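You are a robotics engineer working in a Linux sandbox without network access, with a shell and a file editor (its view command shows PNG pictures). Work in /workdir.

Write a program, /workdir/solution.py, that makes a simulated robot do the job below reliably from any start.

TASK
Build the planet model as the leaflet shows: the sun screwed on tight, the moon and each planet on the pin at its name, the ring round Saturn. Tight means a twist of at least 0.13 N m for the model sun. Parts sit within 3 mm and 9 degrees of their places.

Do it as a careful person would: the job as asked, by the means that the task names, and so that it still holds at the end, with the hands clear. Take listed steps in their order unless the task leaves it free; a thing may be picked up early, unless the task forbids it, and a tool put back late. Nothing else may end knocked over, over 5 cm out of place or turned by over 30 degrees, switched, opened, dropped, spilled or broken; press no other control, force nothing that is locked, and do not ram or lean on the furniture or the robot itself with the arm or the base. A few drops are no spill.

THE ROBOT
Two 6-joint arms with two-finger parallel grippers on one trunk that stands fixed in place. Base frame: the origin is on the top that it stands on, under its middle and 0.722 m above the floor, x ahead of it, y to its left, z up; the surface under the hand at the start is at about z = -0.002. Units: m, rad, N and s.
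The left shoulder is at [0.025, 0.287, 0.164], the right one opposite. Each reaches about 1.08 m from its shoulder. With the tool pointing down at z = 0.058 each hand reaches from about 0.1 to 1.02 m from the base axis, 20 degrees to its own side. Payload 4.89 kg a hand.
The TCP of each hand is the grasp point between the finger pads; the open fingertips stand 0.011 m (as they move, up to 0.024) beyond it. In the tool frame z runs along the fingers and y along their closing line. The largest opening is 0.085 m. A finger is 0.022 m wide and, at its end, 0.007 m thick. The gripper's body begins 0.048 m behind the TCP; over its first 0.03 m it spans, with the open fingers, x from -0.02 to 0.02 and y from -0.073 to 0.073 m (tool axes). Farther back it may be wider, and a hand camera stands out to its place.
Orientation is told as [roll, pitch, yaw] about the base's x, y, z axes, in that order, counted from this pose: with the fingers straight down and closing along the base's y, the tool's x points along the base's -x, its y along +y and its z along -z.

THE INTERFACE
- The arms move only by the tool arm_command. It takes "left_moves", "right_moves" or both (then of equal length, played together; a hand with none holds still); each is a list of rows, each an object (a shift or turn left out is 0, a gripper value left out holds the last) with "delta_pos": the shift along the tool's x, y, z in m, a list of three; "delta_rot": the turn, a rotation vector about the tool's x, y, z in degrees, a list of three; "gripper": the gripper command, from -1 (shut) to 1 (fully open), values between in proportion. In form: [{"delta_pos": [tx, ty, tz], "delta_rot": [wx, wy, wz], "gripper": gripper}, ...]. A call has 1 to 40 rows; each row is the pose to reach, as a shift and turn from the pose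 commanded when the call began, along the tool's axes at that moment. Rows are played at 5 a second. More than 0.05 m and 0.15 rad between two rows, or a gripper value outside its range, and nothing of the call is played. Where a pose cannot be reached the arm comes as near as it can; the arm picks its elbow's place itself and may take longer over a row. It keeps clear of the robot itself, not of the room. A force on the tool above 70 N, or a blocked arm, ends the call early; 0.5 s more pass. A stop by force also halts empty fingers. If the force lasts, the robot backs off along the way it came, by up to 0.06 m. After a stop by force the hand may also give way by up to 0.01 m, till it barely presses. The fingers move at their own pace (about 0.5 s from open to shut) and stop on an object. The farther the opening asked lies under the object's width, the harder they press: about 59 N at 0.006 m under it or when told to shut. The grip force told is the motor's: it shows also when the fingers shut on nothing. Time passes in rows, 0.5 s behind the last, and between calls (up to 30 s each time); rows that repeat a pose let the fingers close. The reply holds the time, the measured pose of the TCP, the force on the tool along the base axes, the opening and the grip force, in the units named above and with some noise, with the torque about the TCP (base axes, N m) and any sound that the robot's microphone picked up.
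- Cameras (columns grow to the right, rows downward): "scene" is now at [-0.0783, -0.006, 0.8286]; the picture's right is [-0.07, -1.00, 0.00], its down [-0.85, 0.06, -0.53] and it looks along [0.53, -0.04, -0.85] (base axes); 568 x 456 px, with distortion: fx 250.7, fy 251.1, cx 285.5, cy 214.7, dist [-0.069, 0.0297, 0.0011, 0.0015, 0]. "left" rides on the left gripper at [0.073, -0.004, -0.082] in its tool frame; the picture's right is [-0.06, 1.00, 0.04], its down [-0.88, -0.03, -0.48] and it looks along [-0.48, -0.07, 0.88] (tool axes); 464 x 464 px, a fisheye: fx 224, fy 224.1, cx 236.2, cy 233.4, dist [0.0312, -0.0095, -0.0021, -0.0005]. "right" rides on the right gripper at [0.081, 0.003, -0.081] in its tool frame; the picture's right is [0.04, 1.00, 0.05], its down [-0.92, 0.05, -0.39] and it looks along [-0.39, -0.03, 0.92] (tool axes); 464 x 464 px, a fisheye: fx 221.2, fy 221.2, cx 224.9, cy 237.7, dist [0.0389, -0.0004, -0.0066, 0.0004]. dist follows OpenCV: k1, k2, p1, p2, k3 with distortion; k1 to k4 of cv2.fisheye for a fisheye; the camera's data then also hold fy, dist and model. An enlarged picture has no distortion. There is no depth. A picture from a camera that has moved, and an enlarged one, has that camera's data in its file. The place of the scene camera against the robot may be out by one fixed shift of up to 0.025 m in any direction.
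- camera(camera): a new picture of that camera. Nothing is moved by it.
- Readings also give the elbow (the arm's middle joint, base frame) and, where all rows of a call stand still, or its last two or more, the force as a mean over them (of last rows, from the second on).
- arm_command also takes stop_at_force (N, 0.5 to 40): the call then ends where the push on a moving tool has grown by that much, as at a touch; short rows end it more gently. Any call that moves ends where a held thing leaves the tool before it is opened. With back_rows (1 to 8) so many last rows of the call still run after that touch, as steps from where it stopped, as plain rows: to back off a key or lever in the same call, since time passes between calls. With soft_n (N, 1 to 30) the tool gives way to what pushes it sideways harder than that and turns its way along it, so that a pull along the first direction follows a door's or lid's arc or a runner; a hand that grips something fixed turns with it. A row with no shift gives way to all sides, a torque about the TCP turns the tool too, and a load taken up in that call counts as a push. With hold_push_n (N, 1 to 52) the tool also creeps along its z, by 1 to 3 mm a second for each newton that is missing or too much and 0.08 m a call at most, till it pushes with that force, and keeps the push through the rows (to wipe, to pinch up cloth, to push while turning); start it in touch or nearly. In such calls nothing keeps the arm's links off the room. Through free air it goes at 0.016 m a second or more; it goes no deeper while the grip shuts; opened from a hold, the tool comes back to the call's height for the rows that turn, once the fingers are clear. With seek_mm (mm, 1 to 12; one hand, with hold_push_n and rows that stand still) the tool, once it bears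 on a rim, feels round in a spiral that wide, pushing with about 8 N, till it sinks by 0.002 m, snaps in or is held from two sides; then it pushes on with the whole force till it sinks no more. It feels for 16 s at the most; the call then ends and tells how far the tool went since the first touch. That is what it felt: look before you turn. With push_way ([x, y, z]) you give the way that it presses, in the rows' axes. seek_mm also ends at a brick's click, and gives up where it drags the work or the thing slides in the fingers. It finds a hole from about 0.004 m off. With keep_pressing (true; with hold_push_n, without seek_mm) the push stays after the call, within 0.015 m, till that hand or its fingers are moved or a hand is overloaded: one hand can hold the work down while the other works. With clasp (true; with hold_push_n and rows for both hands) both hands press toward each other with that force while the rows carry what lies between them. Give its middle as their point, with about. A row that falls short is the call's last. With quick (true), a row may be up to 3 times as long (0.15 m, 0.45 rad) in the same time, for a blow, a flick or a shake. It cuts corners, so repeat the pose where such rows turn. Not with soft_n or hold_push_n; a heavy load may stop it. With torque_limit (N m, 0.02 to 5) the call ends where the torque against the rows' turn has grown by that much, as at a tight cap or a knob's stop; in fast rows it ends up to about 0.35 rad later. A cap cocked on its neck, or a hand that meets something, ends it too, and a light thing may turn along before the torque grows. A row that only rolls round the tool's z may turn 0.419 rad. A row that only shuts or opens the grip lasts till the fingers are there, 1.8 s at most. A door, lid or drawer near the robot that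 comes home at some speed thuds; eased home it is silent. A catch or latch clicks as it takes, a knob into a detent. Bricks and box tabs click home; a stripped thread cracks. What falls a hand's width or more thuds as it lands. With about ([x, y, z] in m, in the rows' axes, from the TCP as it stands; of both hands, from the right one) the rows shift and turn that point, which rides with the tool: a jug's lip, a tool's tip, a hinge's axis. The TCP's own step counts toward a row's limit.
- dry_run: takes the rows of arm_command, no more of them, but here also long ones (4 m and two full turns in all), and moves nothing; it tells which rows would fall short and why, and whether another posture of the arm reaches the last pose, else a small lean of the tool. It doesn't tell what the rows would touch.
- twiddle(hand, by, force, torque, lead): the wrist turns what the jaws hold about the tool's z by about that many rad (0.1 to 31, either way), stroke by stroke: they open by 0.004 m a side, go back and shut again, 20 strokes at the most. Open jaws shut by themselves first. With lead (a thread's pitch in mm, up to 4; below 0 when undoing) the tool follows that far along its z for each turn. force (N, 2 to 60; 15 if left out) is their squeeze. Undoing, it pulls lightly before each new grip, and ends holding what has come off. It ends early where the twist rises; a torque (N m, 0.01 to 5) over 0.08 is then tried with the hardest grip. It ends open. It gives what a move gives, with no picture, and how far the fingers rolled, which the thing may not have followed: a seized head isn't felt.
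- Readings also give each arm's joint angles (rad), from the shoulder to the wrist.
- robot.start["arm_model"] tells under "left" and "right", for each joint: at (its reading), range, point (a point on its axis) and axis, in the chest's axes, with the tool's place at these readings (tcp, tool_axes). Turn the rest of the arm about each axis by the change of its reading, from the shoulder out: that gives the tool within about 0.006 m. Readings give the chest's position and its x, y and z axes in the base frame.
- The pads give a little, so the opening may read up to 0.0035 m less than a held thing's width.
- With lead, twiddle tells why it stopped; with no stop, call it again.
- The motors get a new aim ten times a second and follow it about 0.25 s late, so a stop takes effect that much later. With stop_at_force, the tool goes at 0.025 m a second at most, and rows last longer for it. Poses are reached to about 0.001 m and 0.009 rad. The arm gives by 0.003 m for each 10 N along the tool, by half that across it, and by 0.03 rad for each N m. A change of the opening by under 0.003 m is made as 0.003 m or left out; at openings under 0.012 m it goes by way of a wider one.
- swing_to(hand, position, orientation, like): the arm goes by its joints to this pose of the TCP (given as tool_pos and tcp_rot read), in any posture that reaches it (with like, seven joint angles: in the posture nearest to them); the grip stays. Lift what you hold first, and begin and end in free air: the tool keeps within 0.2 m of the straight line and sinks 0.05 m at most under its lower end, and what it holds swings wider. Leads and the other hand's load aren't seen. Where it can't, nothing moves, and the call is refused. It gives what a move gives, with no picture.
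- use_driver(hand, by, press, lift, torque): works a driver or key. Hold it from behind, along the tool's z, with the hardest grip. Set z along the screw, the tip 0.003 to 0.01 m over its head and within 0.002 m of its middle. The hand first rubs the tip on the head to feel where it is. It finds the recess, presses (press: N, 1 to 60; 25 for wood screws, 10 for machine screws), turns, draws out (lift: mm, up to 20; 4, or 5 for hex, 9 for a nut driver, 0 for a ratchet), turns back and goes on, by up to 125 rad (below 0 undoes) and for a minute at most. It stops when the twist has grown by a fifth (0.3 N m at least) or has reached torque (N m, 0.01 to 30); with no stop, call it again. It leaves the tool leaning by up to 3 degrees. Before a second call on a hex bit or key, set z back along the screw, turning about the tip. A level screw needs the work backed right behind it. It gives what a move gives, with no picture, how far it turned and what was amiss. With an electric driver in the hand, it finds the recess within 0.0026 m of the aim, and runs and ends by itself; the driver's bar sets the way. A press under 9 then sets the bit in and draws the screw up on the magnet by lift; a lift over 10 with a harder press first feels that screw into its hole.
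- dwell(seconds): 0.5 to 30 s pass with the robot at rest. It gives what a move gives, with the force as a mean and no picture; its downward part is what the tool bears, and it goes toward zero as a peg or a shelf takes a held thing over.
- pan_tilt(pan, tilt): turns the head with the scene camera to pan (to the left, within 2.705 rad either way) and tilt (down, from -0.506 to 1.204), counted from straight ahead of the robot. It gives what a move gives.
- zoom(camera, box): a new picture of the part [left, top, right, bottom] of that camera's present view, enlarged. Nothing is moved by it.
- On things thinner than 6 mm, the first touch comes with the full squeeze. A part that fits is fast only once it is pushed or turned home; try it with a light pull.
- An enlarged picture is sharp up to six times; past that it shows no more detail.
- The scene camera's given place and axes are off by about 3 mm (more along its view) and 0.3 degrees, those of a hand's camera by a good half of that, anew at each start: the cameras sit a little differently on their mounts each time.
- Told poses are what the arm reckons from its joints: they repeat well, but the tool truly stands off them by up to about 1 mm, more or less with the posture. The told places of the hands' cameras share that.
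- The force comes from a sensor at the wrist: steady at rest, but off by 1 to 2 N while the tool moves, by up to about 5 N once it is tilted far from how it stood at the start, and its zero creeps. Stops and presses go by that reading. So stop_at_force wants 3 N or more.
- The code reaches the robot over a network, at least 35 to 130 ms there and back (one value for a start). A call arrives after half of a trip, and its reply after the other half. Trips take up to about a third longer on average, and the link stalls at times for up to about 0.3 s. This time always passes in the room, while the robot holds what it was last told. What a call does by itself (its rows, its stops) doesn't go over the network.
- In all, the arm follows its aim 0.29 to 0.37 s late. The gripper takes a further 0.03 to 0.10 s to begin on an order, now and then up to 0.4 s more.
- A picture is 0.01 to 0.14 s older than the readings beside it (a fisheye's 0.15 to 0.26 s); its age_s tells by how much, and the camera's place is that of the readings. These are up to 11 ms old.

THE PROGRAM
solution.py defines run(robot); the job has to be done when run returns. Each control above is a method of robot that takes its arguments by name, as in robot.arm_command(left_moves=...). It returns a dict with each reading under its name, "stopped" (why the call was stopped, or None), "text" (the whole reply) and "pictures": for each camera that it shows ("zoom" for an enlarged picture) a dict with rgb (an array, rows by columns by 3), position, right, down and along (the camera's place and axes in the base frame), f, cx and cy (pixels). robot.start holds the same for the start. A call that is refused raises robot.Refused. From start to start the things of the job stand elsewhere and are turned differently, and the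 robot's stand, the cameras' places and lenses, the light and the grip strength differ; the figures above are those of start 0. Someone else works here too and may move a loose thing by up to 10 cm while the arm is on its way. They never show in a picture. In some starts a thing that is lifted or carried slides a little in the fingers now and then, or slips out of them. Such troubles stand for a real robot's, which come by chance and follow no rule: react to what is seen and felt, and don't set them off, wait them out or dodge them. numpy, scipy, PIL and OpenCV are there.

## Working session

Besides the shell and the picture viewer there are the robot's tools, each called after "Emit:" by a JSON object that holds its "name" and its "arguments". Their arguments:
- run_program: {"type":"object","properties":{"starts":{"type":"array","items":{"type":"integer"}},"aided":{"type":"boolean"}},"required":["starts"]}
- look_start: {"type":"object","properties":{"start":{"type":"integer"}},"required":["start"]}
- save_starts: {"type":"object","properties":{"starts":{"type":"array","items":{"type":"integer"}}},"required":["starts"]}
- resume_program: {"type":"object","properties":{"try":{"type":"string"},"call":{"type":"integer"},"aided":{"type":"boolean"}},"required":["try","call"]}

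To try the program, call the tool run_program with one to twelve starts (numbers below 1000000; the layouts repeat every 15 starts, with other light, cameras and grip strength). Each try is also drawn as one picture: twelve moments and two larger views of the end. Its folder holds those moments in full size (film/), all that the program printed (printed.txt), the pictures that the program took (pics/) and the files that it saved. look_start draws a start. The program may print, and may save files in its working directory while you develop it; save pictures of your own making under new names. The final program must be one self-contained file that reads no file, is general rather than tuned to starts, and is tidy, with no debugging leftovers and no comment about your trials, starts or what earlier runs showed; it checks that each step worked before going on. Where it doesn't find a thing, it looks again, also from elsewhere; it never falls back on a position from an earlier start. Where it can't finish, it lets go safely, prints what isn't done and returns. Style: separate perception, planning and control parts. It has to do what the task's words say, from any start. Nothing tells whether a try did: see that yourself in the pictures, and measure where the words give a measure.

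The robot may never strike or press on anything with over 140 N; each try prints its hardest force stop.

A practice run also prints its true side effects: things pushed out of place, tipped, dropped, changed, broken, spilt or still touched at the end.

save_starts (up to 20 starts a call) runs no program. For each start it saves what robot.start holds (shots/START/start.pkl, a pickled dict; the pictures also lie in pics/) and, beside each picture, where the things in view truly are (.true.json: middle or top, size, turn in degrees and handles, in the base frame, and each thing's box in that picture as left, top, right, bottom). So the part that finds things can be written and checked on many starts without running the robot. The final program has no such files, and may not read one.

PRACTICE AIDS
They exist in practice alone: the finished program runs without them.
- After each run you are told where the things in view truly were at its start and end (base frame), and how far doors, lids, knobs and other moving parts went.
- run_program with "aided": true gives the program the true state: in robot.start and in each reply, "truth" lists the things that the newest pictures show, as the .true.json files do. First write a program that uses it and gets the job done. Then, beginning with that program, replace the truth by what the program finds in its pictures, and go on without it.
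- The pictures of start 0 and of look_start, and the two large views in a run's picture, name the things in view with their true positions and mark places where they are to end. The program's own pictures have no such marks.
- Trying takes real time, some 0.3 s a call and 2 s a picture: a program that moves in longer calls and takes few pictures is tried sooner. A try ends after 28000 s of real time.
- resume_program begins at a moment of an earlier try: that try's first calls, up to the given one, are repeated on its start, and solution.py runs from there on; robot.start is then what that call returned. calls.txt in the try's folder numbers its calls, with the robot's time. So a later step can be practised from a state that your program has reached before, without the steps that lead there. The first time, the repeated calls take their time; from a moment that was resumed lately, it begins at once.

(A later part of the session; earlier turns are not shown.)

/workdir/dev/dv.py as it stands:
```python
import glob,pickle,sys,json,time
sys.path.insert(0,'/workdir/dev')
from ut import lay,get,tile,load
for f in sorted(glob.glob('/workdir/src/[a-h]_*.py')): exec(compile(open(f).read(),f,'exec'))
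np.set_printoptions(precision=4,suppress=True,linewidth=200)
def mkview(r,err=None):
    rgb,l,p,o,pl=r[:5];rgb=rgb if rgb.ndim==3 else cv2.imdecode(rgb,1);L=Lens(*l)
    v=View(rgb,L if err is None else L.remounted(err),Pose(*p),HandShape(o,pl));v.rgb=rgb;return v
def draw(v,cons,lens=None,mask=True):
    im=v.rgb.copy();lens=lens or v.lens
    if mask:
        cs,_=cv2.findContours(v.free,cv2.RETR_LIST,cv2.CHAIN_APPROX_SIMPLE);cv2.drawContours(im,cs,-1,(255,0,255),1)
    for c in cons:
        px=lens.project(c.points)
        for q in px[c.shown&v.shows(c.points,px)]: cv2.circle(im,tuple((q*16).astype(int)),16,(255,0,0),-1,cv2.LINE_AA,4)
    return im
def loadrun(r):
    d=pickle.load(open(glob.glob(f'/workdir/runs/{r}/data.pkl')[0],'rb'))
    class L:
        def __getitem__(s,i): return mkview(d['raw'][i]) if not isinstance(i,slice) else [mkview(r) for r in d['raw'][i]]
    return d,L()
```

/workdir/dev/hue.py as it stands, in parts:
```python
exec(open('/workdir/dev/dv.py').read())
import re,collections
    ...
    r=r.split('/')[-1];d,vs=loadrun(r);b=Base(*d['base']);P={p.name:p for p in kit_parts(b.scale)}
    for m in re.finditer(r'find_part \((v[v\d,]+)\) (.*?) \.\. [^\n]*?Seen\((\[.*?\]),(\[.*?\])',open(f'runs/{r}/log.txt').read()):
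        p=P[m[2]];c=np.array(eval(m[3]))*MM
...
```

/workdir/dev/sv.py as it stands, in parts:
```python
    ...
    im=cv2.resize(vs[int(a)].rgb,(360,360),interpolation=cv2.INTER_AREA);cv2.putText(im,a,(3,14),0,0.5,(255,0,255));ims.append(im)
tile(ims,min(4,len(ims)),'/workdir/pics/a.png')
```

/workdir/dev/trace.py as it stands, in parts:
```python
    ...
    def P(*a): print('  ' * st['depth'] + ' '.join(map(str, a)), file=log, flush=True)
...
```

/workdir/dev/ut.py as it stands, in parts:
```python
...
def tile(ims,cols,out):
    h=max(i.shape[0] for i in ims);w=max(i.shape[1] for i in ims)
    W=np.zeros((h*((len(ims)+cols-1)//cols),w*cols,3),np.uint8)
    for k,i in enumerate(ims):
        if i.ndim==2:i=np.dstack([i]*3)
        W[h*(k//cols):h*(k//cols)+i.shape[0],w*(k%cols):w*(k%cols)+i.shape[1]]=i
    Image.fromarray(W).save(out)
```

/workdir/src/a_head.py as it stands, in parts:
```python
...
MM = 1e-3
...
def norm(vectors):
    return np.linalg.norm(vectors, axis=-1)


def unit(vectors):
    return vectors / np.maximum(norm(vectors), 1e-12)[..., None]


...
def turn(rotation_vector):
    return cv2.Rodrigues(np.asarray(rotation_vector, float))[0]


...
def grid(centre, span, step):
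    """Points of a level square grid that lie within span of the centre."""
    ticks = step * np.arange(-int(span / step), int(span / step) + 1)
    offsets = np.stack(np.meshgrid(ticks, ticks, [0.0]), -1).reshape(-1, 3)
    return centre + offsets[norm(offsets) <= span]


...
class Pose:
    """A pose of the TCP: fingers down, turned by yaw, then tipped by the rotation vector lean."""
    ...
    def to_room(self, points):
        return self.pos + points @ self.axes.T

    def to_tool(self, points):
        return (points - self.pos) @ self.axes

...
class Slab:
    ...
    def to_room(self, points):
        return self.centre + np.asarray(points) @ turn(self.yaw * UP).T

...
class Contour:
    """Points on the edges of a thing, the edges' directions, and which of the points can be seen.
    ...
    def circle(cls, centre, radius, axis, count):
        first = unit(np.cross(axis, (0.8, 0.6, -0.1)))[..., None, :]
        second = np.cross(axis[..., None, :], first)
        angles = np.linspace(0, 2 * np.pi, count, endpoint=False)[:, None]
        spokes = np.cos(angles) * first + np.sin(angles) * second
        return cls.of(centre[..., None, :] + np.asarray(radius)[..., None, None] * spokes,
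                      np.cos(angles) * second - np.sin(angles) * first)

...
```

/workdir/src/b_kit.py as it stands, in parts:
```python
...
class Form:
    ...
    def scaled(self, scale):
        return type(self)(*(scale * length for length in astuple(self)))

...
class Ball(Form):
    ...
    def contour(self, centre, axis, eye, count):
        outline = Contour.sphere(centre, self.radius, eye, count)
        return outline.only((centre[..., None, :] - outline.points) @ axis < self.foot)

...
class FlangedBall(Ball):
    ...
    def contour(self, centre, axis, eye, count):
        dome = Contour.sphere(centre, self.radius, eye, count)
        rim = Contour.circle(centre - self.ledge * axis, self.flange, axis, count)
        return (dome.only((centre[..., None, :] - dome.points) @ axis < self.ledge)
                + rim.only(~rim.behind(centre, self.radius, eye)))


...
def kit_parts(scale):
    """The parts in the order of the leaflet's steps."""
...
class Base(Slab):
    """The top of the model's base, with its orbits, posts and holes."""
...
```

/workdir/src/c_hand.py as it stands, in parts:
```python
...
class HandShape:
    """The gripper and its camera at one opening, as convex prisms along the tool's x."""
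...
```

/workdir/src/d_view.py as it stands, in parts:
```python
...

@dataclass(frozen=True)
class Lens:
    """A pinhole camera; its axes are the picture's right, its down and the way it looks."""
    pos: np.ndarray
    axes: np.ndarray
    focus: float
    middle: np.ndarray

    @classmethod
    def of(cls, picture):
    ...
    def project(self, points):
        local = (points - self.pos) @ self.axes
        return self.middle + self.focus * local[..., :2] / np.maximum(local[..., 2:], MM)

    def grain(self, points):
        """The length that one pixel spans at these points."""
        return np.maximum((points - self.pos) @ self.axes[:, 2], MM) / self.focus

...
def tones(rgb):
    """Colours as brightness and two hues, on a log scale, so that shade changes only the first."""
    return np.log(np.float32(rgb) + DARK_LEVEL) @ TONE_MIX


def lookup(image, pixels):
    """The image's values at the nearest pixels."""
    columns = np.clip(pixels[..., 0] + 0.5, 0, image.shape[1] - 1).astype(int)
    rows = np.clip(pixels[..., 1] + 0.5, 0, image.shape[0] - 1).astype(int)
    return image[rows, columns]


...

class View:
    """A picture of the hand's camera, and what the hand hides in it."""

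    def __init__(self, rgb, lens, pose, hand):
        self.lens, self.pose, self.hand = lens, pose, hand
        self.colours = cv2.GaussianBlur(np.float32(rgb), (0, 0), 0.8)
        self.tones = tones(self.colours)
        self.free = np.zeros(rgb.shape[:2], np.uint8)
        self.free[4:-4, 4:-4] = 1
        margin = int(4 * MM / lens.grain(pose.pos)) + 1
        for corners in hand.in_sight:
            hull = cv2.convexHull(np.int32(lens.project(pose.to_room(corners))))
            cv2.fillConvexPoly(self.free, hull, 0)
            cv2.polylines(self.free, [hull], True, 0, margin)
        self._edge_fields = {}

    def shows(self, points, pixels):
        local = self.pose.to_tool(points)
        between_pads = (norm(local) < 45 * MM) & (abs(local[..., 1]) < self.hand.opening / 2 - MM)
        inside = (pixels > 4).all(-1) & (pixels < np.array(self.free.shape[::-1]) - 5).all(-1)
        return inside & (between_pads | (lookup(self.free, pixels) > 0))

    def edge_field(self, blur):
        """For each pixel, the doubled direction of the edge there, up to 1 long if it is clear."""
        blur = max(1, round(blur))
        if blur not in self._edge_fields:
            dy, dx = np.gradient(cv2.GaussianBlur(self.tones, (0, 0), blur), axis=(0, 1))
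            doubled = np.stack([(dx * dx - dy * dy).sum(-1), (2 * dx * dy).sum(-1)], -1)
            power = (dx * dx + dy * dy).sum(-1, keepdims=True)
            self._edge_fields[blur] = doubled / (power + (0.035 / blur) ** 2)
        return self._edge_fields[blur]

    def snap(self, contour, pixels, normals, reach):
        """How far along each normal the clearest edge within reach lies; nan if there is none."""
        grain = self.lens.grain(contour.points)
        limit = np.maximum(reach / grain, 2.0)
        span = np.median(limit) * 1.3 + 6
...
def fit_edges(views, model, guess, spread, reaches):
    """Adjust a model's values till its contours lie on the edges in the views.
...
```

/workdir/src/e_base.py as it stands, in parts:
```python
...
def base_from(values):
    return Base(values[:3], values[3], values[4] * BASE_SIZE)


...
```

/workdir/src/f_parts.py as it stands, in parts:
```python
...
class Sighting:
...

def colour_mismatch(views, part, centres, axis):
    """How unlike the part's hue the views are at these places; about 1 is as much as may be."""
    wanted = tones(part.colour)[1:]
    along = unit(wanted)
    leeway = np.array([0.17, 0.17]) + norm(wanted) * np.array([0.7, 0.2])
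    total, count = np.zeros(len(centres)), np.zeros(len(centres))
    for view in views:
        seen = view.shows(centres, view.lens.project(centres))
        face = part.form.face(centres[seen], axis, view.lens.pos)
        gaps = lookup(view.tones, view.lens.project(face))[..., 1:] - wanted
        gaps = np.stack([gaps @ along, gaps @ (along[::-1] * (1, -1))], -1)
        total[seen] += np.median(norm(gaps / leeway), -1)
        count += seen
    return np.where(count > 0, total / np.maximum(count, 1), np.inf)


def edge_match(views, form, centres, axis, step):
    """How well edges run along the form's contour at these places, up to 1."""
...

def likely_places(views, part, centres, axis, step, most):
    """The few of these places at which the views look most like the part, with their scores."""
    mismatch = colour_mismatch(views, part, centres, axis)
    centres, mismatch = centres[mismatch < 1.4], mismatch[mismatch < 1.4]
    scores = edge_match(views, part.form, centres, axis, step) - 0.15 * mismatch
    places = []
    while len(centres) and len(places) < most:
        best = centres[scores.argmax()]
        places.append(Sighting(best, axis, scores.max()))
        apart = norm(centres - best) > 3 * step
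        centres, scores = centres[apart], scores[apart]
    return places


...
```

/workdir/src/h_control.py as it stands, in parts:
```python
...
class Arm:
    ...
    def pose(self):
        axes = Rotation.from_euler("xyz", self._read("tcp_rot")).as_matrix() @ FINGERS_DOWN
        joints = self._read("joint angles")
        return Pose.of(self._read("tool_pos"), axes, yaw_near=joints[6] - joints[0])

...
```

```bash
cd /workdir; ls -la runs/017_start35 runs/017_start42; cat runs/017_start35/printed.txt; tail -n 3 runs/017_start35/calls.txt; tail -n 4 runs/017_start35/log.txt runs/017_start42/log.txt | cut -c1-170; free -m;  L(){ sed -n "$2p" runs/$1/log.txt | awk '{$1=$1};1' | cut -c1-230; echo; }; L 017_start33 662,696; grep -h "find_part (v8" runs/017_start30/log.txt | grep -o "([0-9.]*s)" | tr '\n' ' '
```

```text
runs/017_start35:
total 1548
drwxr-xr-x  4 agent agent    4096 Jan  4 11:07 .
drwxr-xr-x 44 agent agent    4096 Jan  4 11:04 ..
-rw-r--r--  1 agent agent     771 Jan  1  1970 calls.txt
drwxr-xr-x  2 agent agent    4096 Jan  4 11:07 film
-rw-r--r--  1 agent agent 1494712 Jan  1  1970 film.png
-rw-r--r--  1 agent agent    3388 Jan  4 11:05 log.txt
drwxr-xr-x  2 agent agent    4096 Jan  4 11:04 pics
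-rw-r--r--  1 agent agent       0 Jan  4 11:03 printed.txt
-rw-r--r--  1 agent agent   65318 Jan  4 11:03 solution.py

runs/017_start42:
total 1544
drwxr-xr-x  4 agent agent    4096 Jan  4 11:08 .
drwxr-xr-x 44 agent agent    4096 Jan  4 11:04 ..
-rw-r--r--  1 agent agent     773 Jan  1  1970 calls.txt
drwxr-xr-x  2 agent agent    4096 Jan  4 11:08 film
-rw-r--r--  1 agent agent 1490721 Jan  1  1970 film.png
-rw-r--r--  1 agent agent    2919 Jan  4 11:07 log.txt
drwxr-xr-x  2 agent agent    4096 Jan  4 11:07 pics
-rw-r--r--  1 agent agent       0 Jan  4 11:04 printed.txt
-rw-r--r--  1 agent agent   65318 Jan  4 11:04 solution.py
42 80.5 s arm_command
43 81.6 s dwell
44 81.7 s zoom
==> runs/017_start35/log.txt <==
  = find_part (v8,v9,v10,v11,v12,v13) the rod of Saturn .. 0.002 -> Seen([277.9, 2.1, 63.7],[-0.002, -0.0, 1.0],0.77) (4.3s)
  = find_part (v8,v9,v10,v11,v12,v13) sun .. 0.002 -> Seen([641.8, -424.1, 23.3],[0.0, 0.0, 1.0],0.80) (2.3s)
  = find_part (v8,v9,v10,v11,v12,v13) Jupiter .. 0.002 -> Seen([389.8, 77.0, 27.2],[0.0, 0.0, 1.0],0.93) (2.4s)
  = find_part (v8,v9,v10,v11,v12,v13) the rod of Uranus .. 0.002 -> Seen([582.5, -420.9, 38.4],[-0.002, 0.007, 1.0],0.92) (4.8s)

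==> runs/017_start42/log.txt <==
  #40 75.2 dwell [291.1, 70.0, 171.3] F [0.5, 0.1, 0.6] w 85.3 T 0.0
  #42 80.6 arm_c 23 [291.1, 70.0, 170.8] F [0.1, -0.1, 0.6] w 85.3 T -0.03
  #43 81.7 dwell [291.1, 70.0, 170.8] F [0.5, -0.2, 0.6] w 85.3 T -0.02
  = find_part (v8,v9,v10,v11,v12,v13) the rod of Jupiter .. 0.002 -> Seen([251.3, -12.9, 66.1],[0.002, -0.003, 1.0],0.91) (11.8s)
               total        used        free      shared  buff/cache   available
Mem:            3984         357        3546          13         308        3626
Swap:              0           0           0
#337 773.4 dwell [287.6, 154.4, 89.6] F [0.1, -0.5, 0.3] w 53.6 T -0.01
= find_part (v72) Saturn .. 0.001 -> Seen([287.5, 155.2, 26.3],[-0.001, -0.004, 1.0],0.94) (0.1s)
< look_again [-0.0, 0.6, 0.0]
#339 777.3 arm_c 11 stop=7.0 [287.7, 155.4, 38.5] F [-0.5, -0.1, 0.4] w 53.6 T 0.02
> look_again Saturn 0.004
#340 778.7 dwell [287.6, 155.5, 38.4] F [-0.8, -0.3, 0.9] w 53.6 T 0.03
= find_part (v73) Saturn .. 0.001 -> Seen([287.4, 156.2, 26.3],[-0.0, 0.001, 1.0],0.86) (0.1s)
< look_again [-0.0, 1.0, 0.0]
#342 780.5 arm_c 1 [287.2, 156.3, 38.3] F [0.3, -0.7, 0.5] w 53.6 T 0.01
#343 782.7 arm_c 1 [287.3, 156.5, 38.7] F [0.2, -0.3, 1.0] w 41.6 T 0.01
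HELD model saturn [2.6, 0.3, 10.7] 0
#344 784.7 arm_c 5 [286.9, 156.7, 57.0] F [-0.3, -0.3, 0.3] w 41.6 T -0.02
< pick Hold([0.2, -0.2, 12.0],[-0.009, -0.003, -1.0])
> place Saturn Hold([0.2, -0.2, 12.0],[-0.009, -0.003, -1.0])
> carry Saturn Hold([0.2, -0.2, 12.0],[-0.009, -0.003, -1.0]) [351.2, -67.1, 96.7]
= setting Saturn Hold([0.2, -0.2, 12.0],[-0.009, -0.003, -1.0]) Pose([286.9, 156.7, 57.0],1.58,1) [351.2, -67.1, 96.7] -> Pose([351.0, -67.0, 108.7],1.58,1) (0.5s)
#345 789.2 arm_c 13 [349.4, -67.4, 160.1] F [-0.6, -0.4, 0.1] w 41.6 T 0.0
> check_hold Saturn Hold([0.2, -0.2, 12.0],[-0.009, -0.003, -1.0])
> look_again Saturn 0.006
#346 790.6 dwell [349.4, -67.1, 159.9] F [-0.3, -0.4, 0.2] w 41.6 T 0.01
TRUTH model saturn [0.35, -0.069, 0.149] tilt 0 yaw 61.0 [0.131, 0.166]
= find_part (v74) Saturn .. 0.001 -> Seen([349.3, -69.7, 148.1],[0.0, -0.013, 1.0],0.85) (0.1s)
< look_again [-0.3, -2.2, 0.0]
< check_hold Hold([0.2, -0.2, 12.0],[-0.009, -0.003, -1.0])
< carry (Pose([351.0, -67.0, 108.7],1.58,1),Hold([0.2, -0.2, 12.0],[-0.009, -0.003, -1.0]))
> look_at_seat Saturn
> look_again the rod of Saturn 0.005
#348 792.5 dwell [349.5, -67.1, 160.0] F [-0.8, -1.1, 0.2] w 41.6 T 0.01
= find_part (v75) the rod of Saturn .. 0.001 -> Seen([351.2, -67.6, 70.9],[-0.001, 0.007, 1.0],0.91) (0.1s)
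< look_again [0.0, -0.5, 0.0]
< look_at_seat [351.2, -67.6, 96.7]
#350 794.8 arm_c 3 [350.9, -67.6, 126.3] F [0.0, -0.6, 0.2] w 41.6 T 0.04
#351 798.1 arm_c 17 stop=7.0 [352.1, -67.8, 117.6] F [-0.9, -0.7, 2.2] w 41.6 T 0.0 stopped in row 12 FORCE
#352 815.9 arm_c 5 hold=14 seek=3 [350.7, -69.8, 117.3] F [0.4, -0.6, 10.6] w 41.6 T 0.01 the left tool went since the first touch: [-0.0014, -0.0017, -0.0001]
TRUTH long rod [0.351, -0.068, 0.048] tilt 2 yaw -134.0 [0.008, 0.089]

(11.6s) (3.1s) (2.2s) (1.1s) (2.8s) (2.5s) (4.6s) (3.6s) (2.1s) (0.7s) (0.6s) (0.9s) (0.8s) (0.6s) (2.2s) (0.1s) (0.1s) (0.1s) (0.1s) (0.1s) (0.1s) (0.1s) (0.1s) (0.1s) (0.1s) 
```

```bash
cd /workdir; cat > dev/sf.py <<'E'
# show fits: sf.py RUN idx... ; draws logged sighting / base on the view
exec(open('/workdir/dev/dv.py').read())
import re
ims=[]
for a in sys.argv[1:]:
    if 'start' in a:
        d,vs=loadrun(a);log=open(f'/workdir/runs/{a}/log.txt').read();k=Base(*d['base']).scale;P={p.name:p for p in kit_parts(k)};continue
    v=vs[int(a)];cons=[]
    for m in re.finditer(r'(?:find_part|measure\w*) \(?(?:v\d+,)*v%s[,) ][v\d,)]* ?([A-Za-z ]*?) (?:\.\.|Hold|Seen)[^\n]*?-> Seen\((\[.*?\]),(\[.*?\])'%a,log):
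        cons.append(P[m[1]].form.contour(np.array(eval(m[2]))*MM,unit(np.array(eval(m[3]))),v.lens.pos,48))
    for m in re.finditer(r'track_base v%s .*-> Base\((\[.*?\]),(.*?),(.*?)\)'%a,log):
        cons.append(base_from(np.r_[np.array(eval(m[1]))*MM,np.radians(float(m[2])),float(m[3])]).contour(v.lens.pos))
    im=cv2.resize(draw(v,cons),(400,400),interpolation=cv2.INTER_AREA);cv2.putText(im,a,(3,14),0,0.5,(255,0,255));ims.append(im)
tile(ims,min(4 if len(ims)!=6 else 3,len(ims)),'/workdir/pics/a.png')
E
grep -n "track_base\|calibrate" runs/017_start{38,43,33}/log.txt | sed 's/.*start//; s/log.txt:[0-9]*: *//; s/(sun[A-Za-z,]*)//' | cut -c1-170 | head -24; python3 dev/sf.py 017_start33 72 73 74 017_start38 35 017_start43 40 45
```

```text
38/= calibrate (v1,v3,v4,v5,v6,v7) Base([441.6, -103.6, 20.4],132.00,0.9697) -> (Base([443.3, -102.9, 21.6],132.08,0.9665),[0.7, -1.2, -0.7, -0.3, 1.1, -0.9]) (3.7s)
38/= track_base v20 Base([443.3, -102.9, 21.6],132.08,0.9665) () -> Base([443.4, -103.4, 21.6],132.30,0.9665) (0.2s)
38/= track_base v25 Base([443.4, -103.4, 21.6],132.30,0.9665)  -> Base([443.3, -102.5, 21.6],131.96,0.9665) (0.2s)
38/= track_base v30 Base([443.3, -102.5, 21.6],131.96,0.9665)  -> Base([443.4, -103.1, 21.6],131.96,0.9665) (0.2s)
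38/= track_base v35 Base([443.4, -103.1, 21.6],131.96,0.9665)  -> Base([443.2, -102.7, 21.6],131.79,0.9665) (0.1s)
38/= track_base v42 Base([443.2, -102.7, 21.6],131.79,0.9665)  -> Base([443.5, -99.9, 21.6],132.84,0.9665) (0.1s)
38/= track_base v47 Base([443.5, -99.9, 21.6],132.84,0.9665)  -> Base([443.1, -100.0, 21.6],132.81,0.9665) (0.1s)
38/= track_base v52 Base([443.1, -100.0, 21.6],132.81,0.9665)  -> Base([443.2, -99.6, 21.6],132.85,0.9665) (0.1s)
38/= track_base v57 Base([443.2, -99.6, 21.6],132.85,0.9665)  -> Base([443.2, -100.0, 21.6],132.85,0.9665) (0.1s)
38/= track_base v62 Base([443.2, -100.0, 21.6],132.85,0.9665)  -> Base([443.2, -99.8, 21.6],132.78,0.9665) (0.1s)
38/= track_base v67 Base([443.2, -99.8, 21.6],132.78,0.9665)  -> Base([443.6, -99.6, 21.6],132.67,0.9665) (0.1s)
43/= calibrate (v1,v3,v4,v5,v6,v7) Base([428.2, -49.9, 23.6],139.56,0.9983) -> (Base([427.1, -52.2, 22.8],139.67,0.9995),[-0.1, 0.8, 1.7, -3.4, 2.3, -1.3]) (3.2s)
43/= track_base v20 Base([427.1, -52.2, 22.8],139.67,0.9995) () -> Base([426.7, -52.4, 22.8],139.93,0.9995) (0.2s)
43/= track_base v25 Base([426.7, -52.4, 22.8],139.93,0.9995)  -> Base([427.1, -52.3, 22.8],139.70,0.9995) (0.2s)
43/= track_base v30 Base([427.1, -52.3, 22.8],139.70,0.9995)  -> Base([427.3, -52.3, 22.9],139.66,0.9995) (0.2s)
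43/= track_base v35 Base([427.3, -52.3, 22.9],139.66,0.9995)  -> Base([427.4, -52.8, 22.9],139.68,0.9995) (0.2s)
43/= track_base v40 Base([427.4, -52.8, 22.9],139.68,0.9995)  -> Base([427.2, -52.7, 22.9],139.72,0.9995) (0.1s)
43/= track_base v45 Base([427.2, -52.7, 22.9],139.72,0.9995)  -> Base([427.4, -52.7, 22.9],139.82,0.9995) (0.1s)
43/= track_base v52 Base([427.4, -52.7, 22.9],139.82,0.9995)  -> Base([425.1, -54.2, 22.9],139.70,0.9995) (0.1s)
43/= track_base v57 Base([425.1, -54.2, 22.9],139.70,0.9995)  -> Base([425.1, -54.1, 22.9],139.71,0.9995) (0.1s)
43/= track_base v62 Base([425.1, -54.1, 22.9],139.71,0.9995)  -> Base([425.1, -54.1, 22.9],139.63,0.9995) (0.1s)
43/= track_base v67 Base([425.1, -54.1, 22.9],139.63,0.9995)  -> Base([425.2, -53.8, 22.9],139.63,0.9995) (0.1s)
33/= calibrate (v1,v3,v4,v5,v6,v7) Base([430.6, -80.4, 19.9],138.99,0.9665) -> (Base([432.7, -80.2, 22.8],139.15,0.9605),[1.4, -0.5, -1.2, -0.3, 1.3, -2.5]) (3.1s)
33/= track_base v20 Base([432.7, -80.2, 22.8],139.15,0.9605) () -> Base([432.1, -80.9, 22.8],139.36,0.9605) (0.2s)
```

View /workdir/pics/a.png

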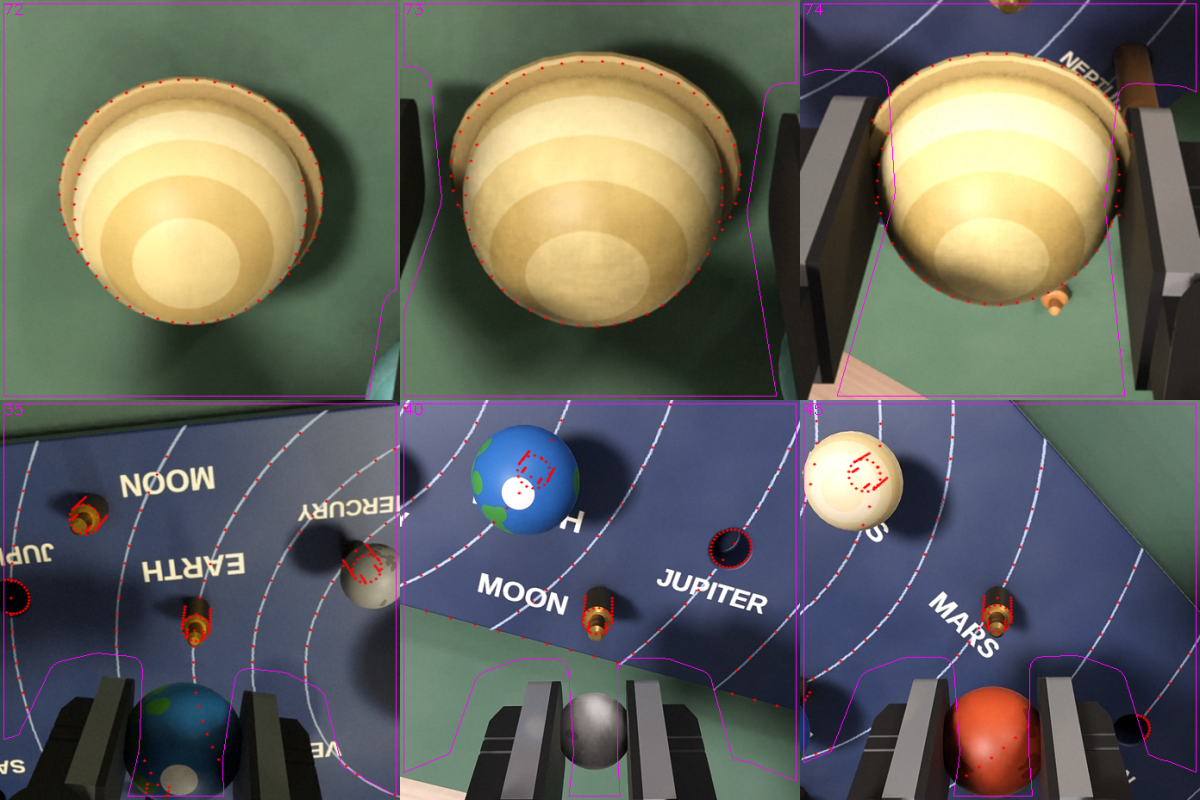

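```bash
cd /workdir; cat > dev/held.py <<'E'
exec(open('/workdir/dev/dv.py').read())
import re
for r in sorted(glob.glob('/workdir/runs/017*/data.pkl')):
    r=r.split('/')[-2];d,vs=loadrun(r);log=open(f'runs/{r}/log.txt').read();out=[]
    for m in re.finditer(r'> check_hold (.*?) Hold\((\[.*?\]).*?find_part \(v(\d+)\)[^\n]*?-> (None|Seen\((\[.*?\]),\[.*?\],(.*?)\))',log,re.S):
        p=Pose(*d['raw'][int(m[3])][2]);n=m[1].replace('the rod of ','r').replace('the ','')[:3]
        if m[5]: e=p.to_tool(np.array(eval(m[5]))*MM)/MM-eval(m[2]);out.append(f'{n} {e[0]:.1f},{e[1]:.1f}')
        else: out.append(n+' -')
    print(r[9:],' | '.join(out))
E
python3 dev/held.py; grep -c seek= runs/017*/log.txt | tr '\n' ' '
```

```text
30 sun 0.7,0.4 | sun 0.9,0.5 | Mer 0.4,-0.1 | Ven -0.4,0.4 | Ear -0.1,0.4 | moo -0.1,0.6 | Mar 0.5,-0.2 | rJu 0.1,-0.2 | rSa 0.3,-0.2 | rUr -1.9,2.5 | rNe -0.2,0.4 | Jup 0.3,-0.6 | Sat 0.2,0.1 | Ura -0.4,0.1 | Nep 0.1,-0.3 | rin -0.3,-0.7
31 sun 0.9,-0.1 | sun 0.1,-0.2 | Mer -0.1,0.0 | Ven -0.2,0.7 | Ear 0.6,0.2 | moo -0.1,-0.2 | Mar 0.4,0.6 | rJu -0.1,0.4 | rSa -0.8,0.3 | rUr -0.1,0.3 | rNe -0.6,1.5 | Jup 0.0,-0.2 | Sat 0.3,0.4 | Ura -0.1,-0.5 | Nep -0.2,-0.2 | rin 0.0,0.4
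32 sun 1.4,-0.3 | sun 0.2,-0.2 | Mer - | Ven 0.2,0.0 | Ear -0.9,0.4 | moo -0.9,0.5 | Mar -0.9,0.0 | rJu -0.1,0.7 | rSa 0.2,-0.2 | rUr -0.2,0.1 | rNe -0.4,0.8 | Jup 0.7,-0.3 | Sat 0.4,0.7 | Ura 0.1,0.1 | Nep 0.0,-0.7
33 sun 0.1,0.4 | sun 0.4,0.1 | Mer -0.3,-0.0 | Ven -0.4,-0.3 | Ear 0.3,-0.0 | moo 0.3,0.1 | Mar -0.1,0.2 | rJu 0.1,-0.1 | rSa 0.4,0.3 | rUr -0.0,-0.1 | rNe -0.3,-0.2 | Jup 0.7,0.3 | Sat 2.5,0.3 | Ura 0.3,0.3 | Nep 0.1,-0.2 | rin 0.5,-0.1
36 sun 0.6,0.9 | sun 0.2,-0.1 | Mer -0.2,0.3 | Ven 0.2,-0.5 | Ear 0.4,0.8 | moo -0.1,0.7 | Mar 0.0,0.2 | rJu 0.3,0.2 | rSa -0.1,-0.1 | rUr 0.2,0.7 | rNe -0.5,-0.3 | Jup - | Sat 0.5,0.2 | Ura 0.1,0.1 | Nep -0.5,0.4 | rin 0.2,0.6
38 sun 0.6,0.1 | sun 0.2,-0.0 | Mer -0.1,0.2 | Ven -0.1,-0.0 | Ear 0.3,0.2 | moo -0.0,0.1 | Mar -0.0,0.6 | rJu -0.2,0.1 | rSa 0.1,0.1 | rUr 4.8,1.5 | rNe -0.0,0.5 | Jup -0.2,0.1 | Sat 0.3,0.1 | Ura -0.5,0.9 | Nep 0.3,-0.0 | rin -0.3,0.2
39 sun 0.9,0.1 | sun 0.4,-0.1 | Mer - | Ven -0.4,-0.1 | Ear -0.1,-0.1 | moo -0.0,0.8 | Mar 0.2,0.2 | rJu 0.5,0.0 | rSa 0.2,-0.1 | rUr 0.1,2.0 | rNe 0.0,0.7 | Jup 0.6,-0.0 | Sat 2.1,0.2 | Ura -0.0,0.3 | Nep -0.0,0.1 | rin 0.2,-0.6
40 sun 0.4,-0.0 | Mer 0.4,0.9 | Ven -1.0,-0.3 | Ear 0.6,0.2 | moo -0.5,0.6 | Mar -0.1,0.1 | rJu 0.0,0.5 | rSa -0.2,0.4 | rUr -3.1,-3.3 | rNe -0.6,-0.0 | Jup 0.7,0.5 | Sat 0.3,0.7 | Ura -0.1,0.5 | Nep -0.1,0.5 | rin -0.5,-0.4
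41 sun 0.4,0.0 | sun -0.3,0.4 | Mer -0.9,-0.3 | Ven -0.4,0.0 | Ear 0.1,-0.2 | moo 0.2,0.1 | Mar 0.5,-0.2 | rJu -0.0,-0.2 | rSa 0.3,0.2 | rUr -0.3,-0.2 | rNe -0.7,0.1 | Jup 0.6,0.0 | Sat 0.5,-0.3 | Ura 0.5,0.3 | Nep -0.3,-0.0 | rin 0.1,-0.2
43 sun 0.7,0.1 | sun 0.5,0.0 | Mer - | Ven 0.3,-0.1 | Ear -0.1,-0.0 | moo -0.2,0.1 | Mar 0.1,-0.1 | rJu -0.3,-0.3 | rSa 0.3,0.2 | rUr -0.2,0.0 | rNe 0.4,3.2 | Jup 0.1,0.3 | Sat 0.3,-0.8 | Ura -0.2,0.1 | Nep -0.3,0.1 | rin -0.0,0.5
runs/017_start30/log.txt:0 runs/017_start31/log.txt:0 runs/017_start32/log.txt:2 runs/017_start33/log.txt:1 runs/017_start35/log.txt:0 runs/017_start36/log.txt:3 runs/017_start38/log.txt:1 runs/017_start39/log.txt:0 runs/017_start40/log.txt:2 runs/017_start41/log.txt:1 runs/017_start42/log.txt:0 runs/017_start43/log.txt:1 
```

```bash
cd /workdir; for r in runs/017_*; do echo "== $r"; sed -n '/> find_model/,/HELD model sun/p' $r/log.txt | grep "TRUTH" | grep -v rod| awk '{$1=$1};1' | cut -c1-100; grep -B1 -A0 "seek=" $r/log.txt >/dev/null; python3 - $r <<'E'
import re,sys
log=open(sys.argv[1]+'/log.txt').read()
for blk in log.split('> place ')[1:]:
    if 'seek=' not in blk.split('> let_go')[0]: continue
    c=[l.strip() for l in blk.split('> let_go')[0].split('\n') if re.search('stop=|hold=',l)]
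    print(blk.split(' Hold')[0],re.search(r'< carry \(Pose\((.*?)\)',blk)[1],' '.join(re.search(r'\[.*?\]',l)[0] for l in c),re.search(r'F \[.*?\]',c[-1])[0])
E
done
```

```text
== runs/017_start30
== runs/017_start31
== runs/017_start32
Venus [482.6, -216.9, 65.5],1.96,18 [482.3, -217.0, 71.9] [482.5, -216.6, 65.2] [482.6, -216.8, 65.2] F [-2.2, 2.7, 14.1]
Earth [524.3, -148.1, 67.8],-3.40,0 [523.7, -147.9, 73.4] [521.8, -148.2, 67.1] [522.0, -148.4, 67.0] F [-4.0, 3.1, 14.6]
== runs/017_start33
Saturn [351.0, -67.0, 108.7],1.58,1 [352.1, -67.8, 117.6] [350.7, -69.8, 117.3] [350.5, -69.8, 117.2] F [0.4, -0.7, 14.7]
== runs/017_start35
== runs/017_start36
Mercury [518.0, -115.2, 63.9],-1.70,0 [518.0, -114.7, 71.7] [517.5, -114.4, 65.0] [517.9, -114.7, 65.0] F [-3.4, 3.0, 15.2]
Venus [447.6, -168.9, 65.7],0.01,0 [446.9, -169.9, 74.1] [446.6, -169.5, 67.0] [446.7, -169.8, 67.0] F [-3.9, 2.9, 15.6]
Earth [471.3, -95.5, 66.1],-0.92,0 [470.7, -94.8, 74.5] [470.2, -94.5, 67.7] [470.4, -94.9, 67.7] F [-3.4, 2.4, 13.7]
== runs/017_start38
Earth [478.5, -98.9, 64.8],-2.62,3 [478.3, -99.2, 71.5] [478.2, -95.2, 64.9] [478.4, -95.3, 64.9] F [-9.2, 1.6, 13.5]
== runs/017_start39
== runs/017_start40
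Mercury [456.5, -66.4, 68.5],-1.71,3 [457.7, -66.7, 76.1] [457.3, -66.7, 69.0] [457.3, -66.9, 68.9] F [-4.1, 3.0, 15.0]
Venus [381.8, -120.5, 71.5],-0.01,0 [381.4, -120.9, 79.3] [380.8, -120.3, 72.2] [381.0, -120.6, 72.1] F [-2.2, 2.9, 15.0]
== runs/017_start41
Earth [481.1, -102.6, 63.4],-3.40,0 [480.9, -102.9, 69.8] [478.7, -102.1, 63.4] [478.8, -102.2, 63.4] F [-2.5, 2.0, 13.0]
== runs/017_start42
== runs/017_start43
Mars [395.9, -84.4, 64.3],1.71,3 [396.0, -84.4, 71.1] [392.3, -84.9, 64.5] [392.5, -85.1, 64.5] F [-1.7, 2.9, 13.6]
```

```bash
cd /workdir; cp -r src src_v1; cat > dev/ed.py <<'E'
def sub(f,a,b):
    f='/workdir/'+f;s=open(f).read(); assert s.count(a)==1,(f,a,s.count(a)); open(f,'w').write(s.replace(a,b))
def between(f,a,z,b):
    "replace from a up to (not including) z; z=None: to the end"
    f='/workdir/'+f;s=open(f).read(); assert s.count(a)==1,(f,a,s.count(a)); i=s.index(a); j=len(s) if z is None else s.index(z,i+1); open(f,'w').write(s[:i]+b+s[j:])
E
python3 - <<'E'
exec(open('/workdir/dev/ed.py').read())
between('src/d_view.py','class View:','    def edge_field','''class View:
    """A picture of the hand's camera, and what the hand and some known spheres hide in it."""

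    def __init__(self, rgb, lens, pose, hand, hiding):
        self.lens, self.pose, self.hand = lens, pose, hand
        self.colours = cv2.GaussianBlur(np.float32(rgb), (0, 0), 0.8)
        self.tones = tones(self.colours)
        self._edge_fields = {}
        self.by_hand = np.zeros(rgb.shape[:2], np.uint8)
        margin = int(4 * MM / lens.grain(pose.pos)) + 1
        for corners in hand.in_sight:
            hull = cv2.convexHull(np.int32(lens.project(pose.to_room(corners))))
            cv2.fillConvexPoly(self.by_hand, hull, 1)
            cv2.polylines(self.by_hand, [hull], True, 1, margin)
        self.free_range = np.full(rgb.shape[:2], np.inf, np.float32)
        for sphere in sorted(hiding, key=lambda sphere: -norm(sphere[:3] - lens.pos)):
            if (sphere[:3] - lens.pos) @ lens.axes[:, 2] > 2 * sphere[3]:
                outline = Contour.sphere(sphere[:3], sphere[3] + MM, lens.pos, 20).points
                cv2.fillConvexPoly(self.free_range, np.int32(lens.project(outline)),
                                   norm(sphere[:3] - lens.pos))

    def shows(self, points, pixels):
        local = self.pose.to_tool(points)
        between_pads = (norm(local) < 45 * MM) & (abs(local[..., 1]) < self.hand.opening / 2 - MM)
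        inside = (pixels > 4).all(-1) & (pixels < np.array(self.by_hand.shape[::-1]) - 5).all(-1)
        return (inside & (between_pads | (lookup(self.by_hand, pixels) == 0))
                & (norm(points - self.lens.pos) < lookup(self.free_range, pixels)))

''')
between('src/f_parts.py','def likely_places',None,'''def likely_places(views, part, centres, axis, step):
    """The few of these places at which the views look most like the part, with their scores."""
    scores = np.full(len(centres), -np.inf)
    for batch in np.array_split(np.arange(len(centres)), len(centres) // 2000 + 1):
        mismatch = colour_mismatch(views, part, centres[batch], axis)
        batch, mismatch = batch[mismatch < 1.4], mismatch[mismatch < 1.4]
        scores[batch] = edge_match(views, part.form, centres[batch], axis, step) - 0.15 * mismatch
    places = []
    while len(places) < 4 and np.isfinite(scores).any():
        places.append(Sighting(centres[scores.argmax()], axis, scores.max()))
        scores[norm(centres - places[-1].centre) < 3 * step] = -np.inf
    return places


def measure(views, part, guess, step, play):
    """Fit the part to the edges round a guess that is good to about a step."""
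    def placed(values):
        return guess.centre + play.axes @ values[:3], turn(play.axes @ values[3:6]) @ guess.axis

    def model(values, view):
        return view.lens, part.form.scaled(values[6]).contour(*placed(values), view.lens.pos, 48)

    fit = fit_edges(views, model, [*np.zeros(6), 1], [*play.shift, *play.swing, 0.003],
                    [1.3 * step + 0.5 * MM, step, 0.7 * MM, 0.6 * MM])
    centre, axis = placed(fit.values)
    mismatch = colour_mismatch(views, part, centre[None], axis)[0]
    merit = fit.support * fit.count / (fit.count + 4) - 0.4 * max(0.0, mismatch - 0.7)
    return Sighting(centre, axis, merit)


def find_part(views, part, centres, axes, step, play):
    """The best sighting of the part near any of these places and axes; None if none is good."""
    guesses = [guess for axis in axes for guess in likely_places(views, part, centres, axis, step)]
    guesses.sort(key=lambda guess: -guess.merit)
    sightings = [measure(views, part, guess, step, play) for guess in guesses[:5]]
    best = max(sightings, key=lambda sighting: sighting.merit, default=None)
    return best if best and best.merit > 0.55 else None


def find_held(view, part):
    """The part between the pads, where it may have slid or swung since it was gripped."""
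    axes = view.pose.axes
    centres = part.centre + grid(np.zeros(3), 7 * MM, MM) @ axes.T[[0, 2, 1]]
    swings = [0] if type(part.form) is Ball else np.radians(np.arange(-24, 25, 3))
    return find_part([view], part, centres, [turn(swing * axes[:, 1]) @ part.axis for swing in swings],
                     MM, Play((2 * MM, 0.15 * MM, 2 * MM), (0.002, 0.05, 0.002), axes))


''')
sub('src/f_parts.py','''def colour_mismatch''','''@dataclass(frozen=True)
class Play:
    """How far a fit may shift a part along three axes, and swing it about them."""
    shift: tuple
    swing: tuple
    axes: np.ndarray = field(default_factory=lambda: np.eye(3))


def colour_mismatch''')
sub('dev/dv.py','HandShape(o,pl));','HandShape(o,pl),r[6] if len(r)>6 else ());')
sub('dev/dv.py','cv2.findContours(v.free,','cv2.findContours(v.by_hand|np.uint8(v.free_range<9),')
E
cat > dev/e9.py <<'E'
exec(open('/workdir/dev/dv.py').read())
import re
ims=[]
for r,names in (('017_start38',['the rod of Uranus','the rod of Jupiter']),('017_start40',['the rod of Uranus','the rod of Saturn']),('017_start39',['Mercury']),('017_start43',['Mercury']),('017_start32',['Mercury']),('017_start36',['Jupiter'])):
    d,vs=loadrun(r);log=open(f'runs/{r}/log.txt').read();P={p.name:p for p in kit_parts(Base(*d['base']).scale)}
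    for m in re.finditer(r'> check_hold (.*?) Hold\((\[.*?\]),(\[.*?\]).*?find_part \(v(\d+)\)',log,re.S):
        if m[1] not in names: continue
        v=vs[int(m[4])];p=P[m[1]];c=v.pose.to_room(np.array(eval(m[2]))*MM);a=v.pose.axes@unit(np.array(eval(m[3])))
        cons=[p.form.contour(c,a,v.lens.pos,24)]
        if 'rod' in p.name: cons.append(Contour.circle(c-p.form.foot*a,p.form.radius,a,24))
        im=draw(v,cons)
        if 'rod' in p.name:
            q=v.lens.project(c-0.25*p.form.foot*a).astype(int);im=im[q[1]-120:q[1]+120,q[0]-120:q[0]+120]
        ims.append(cv2.resize(im,(380,380),interpolation=cv2.INTER_CUBIC))
tile(ims,4,'pics/a.png')
E
python3 dev/e9.py
```

```text
(no output)
```

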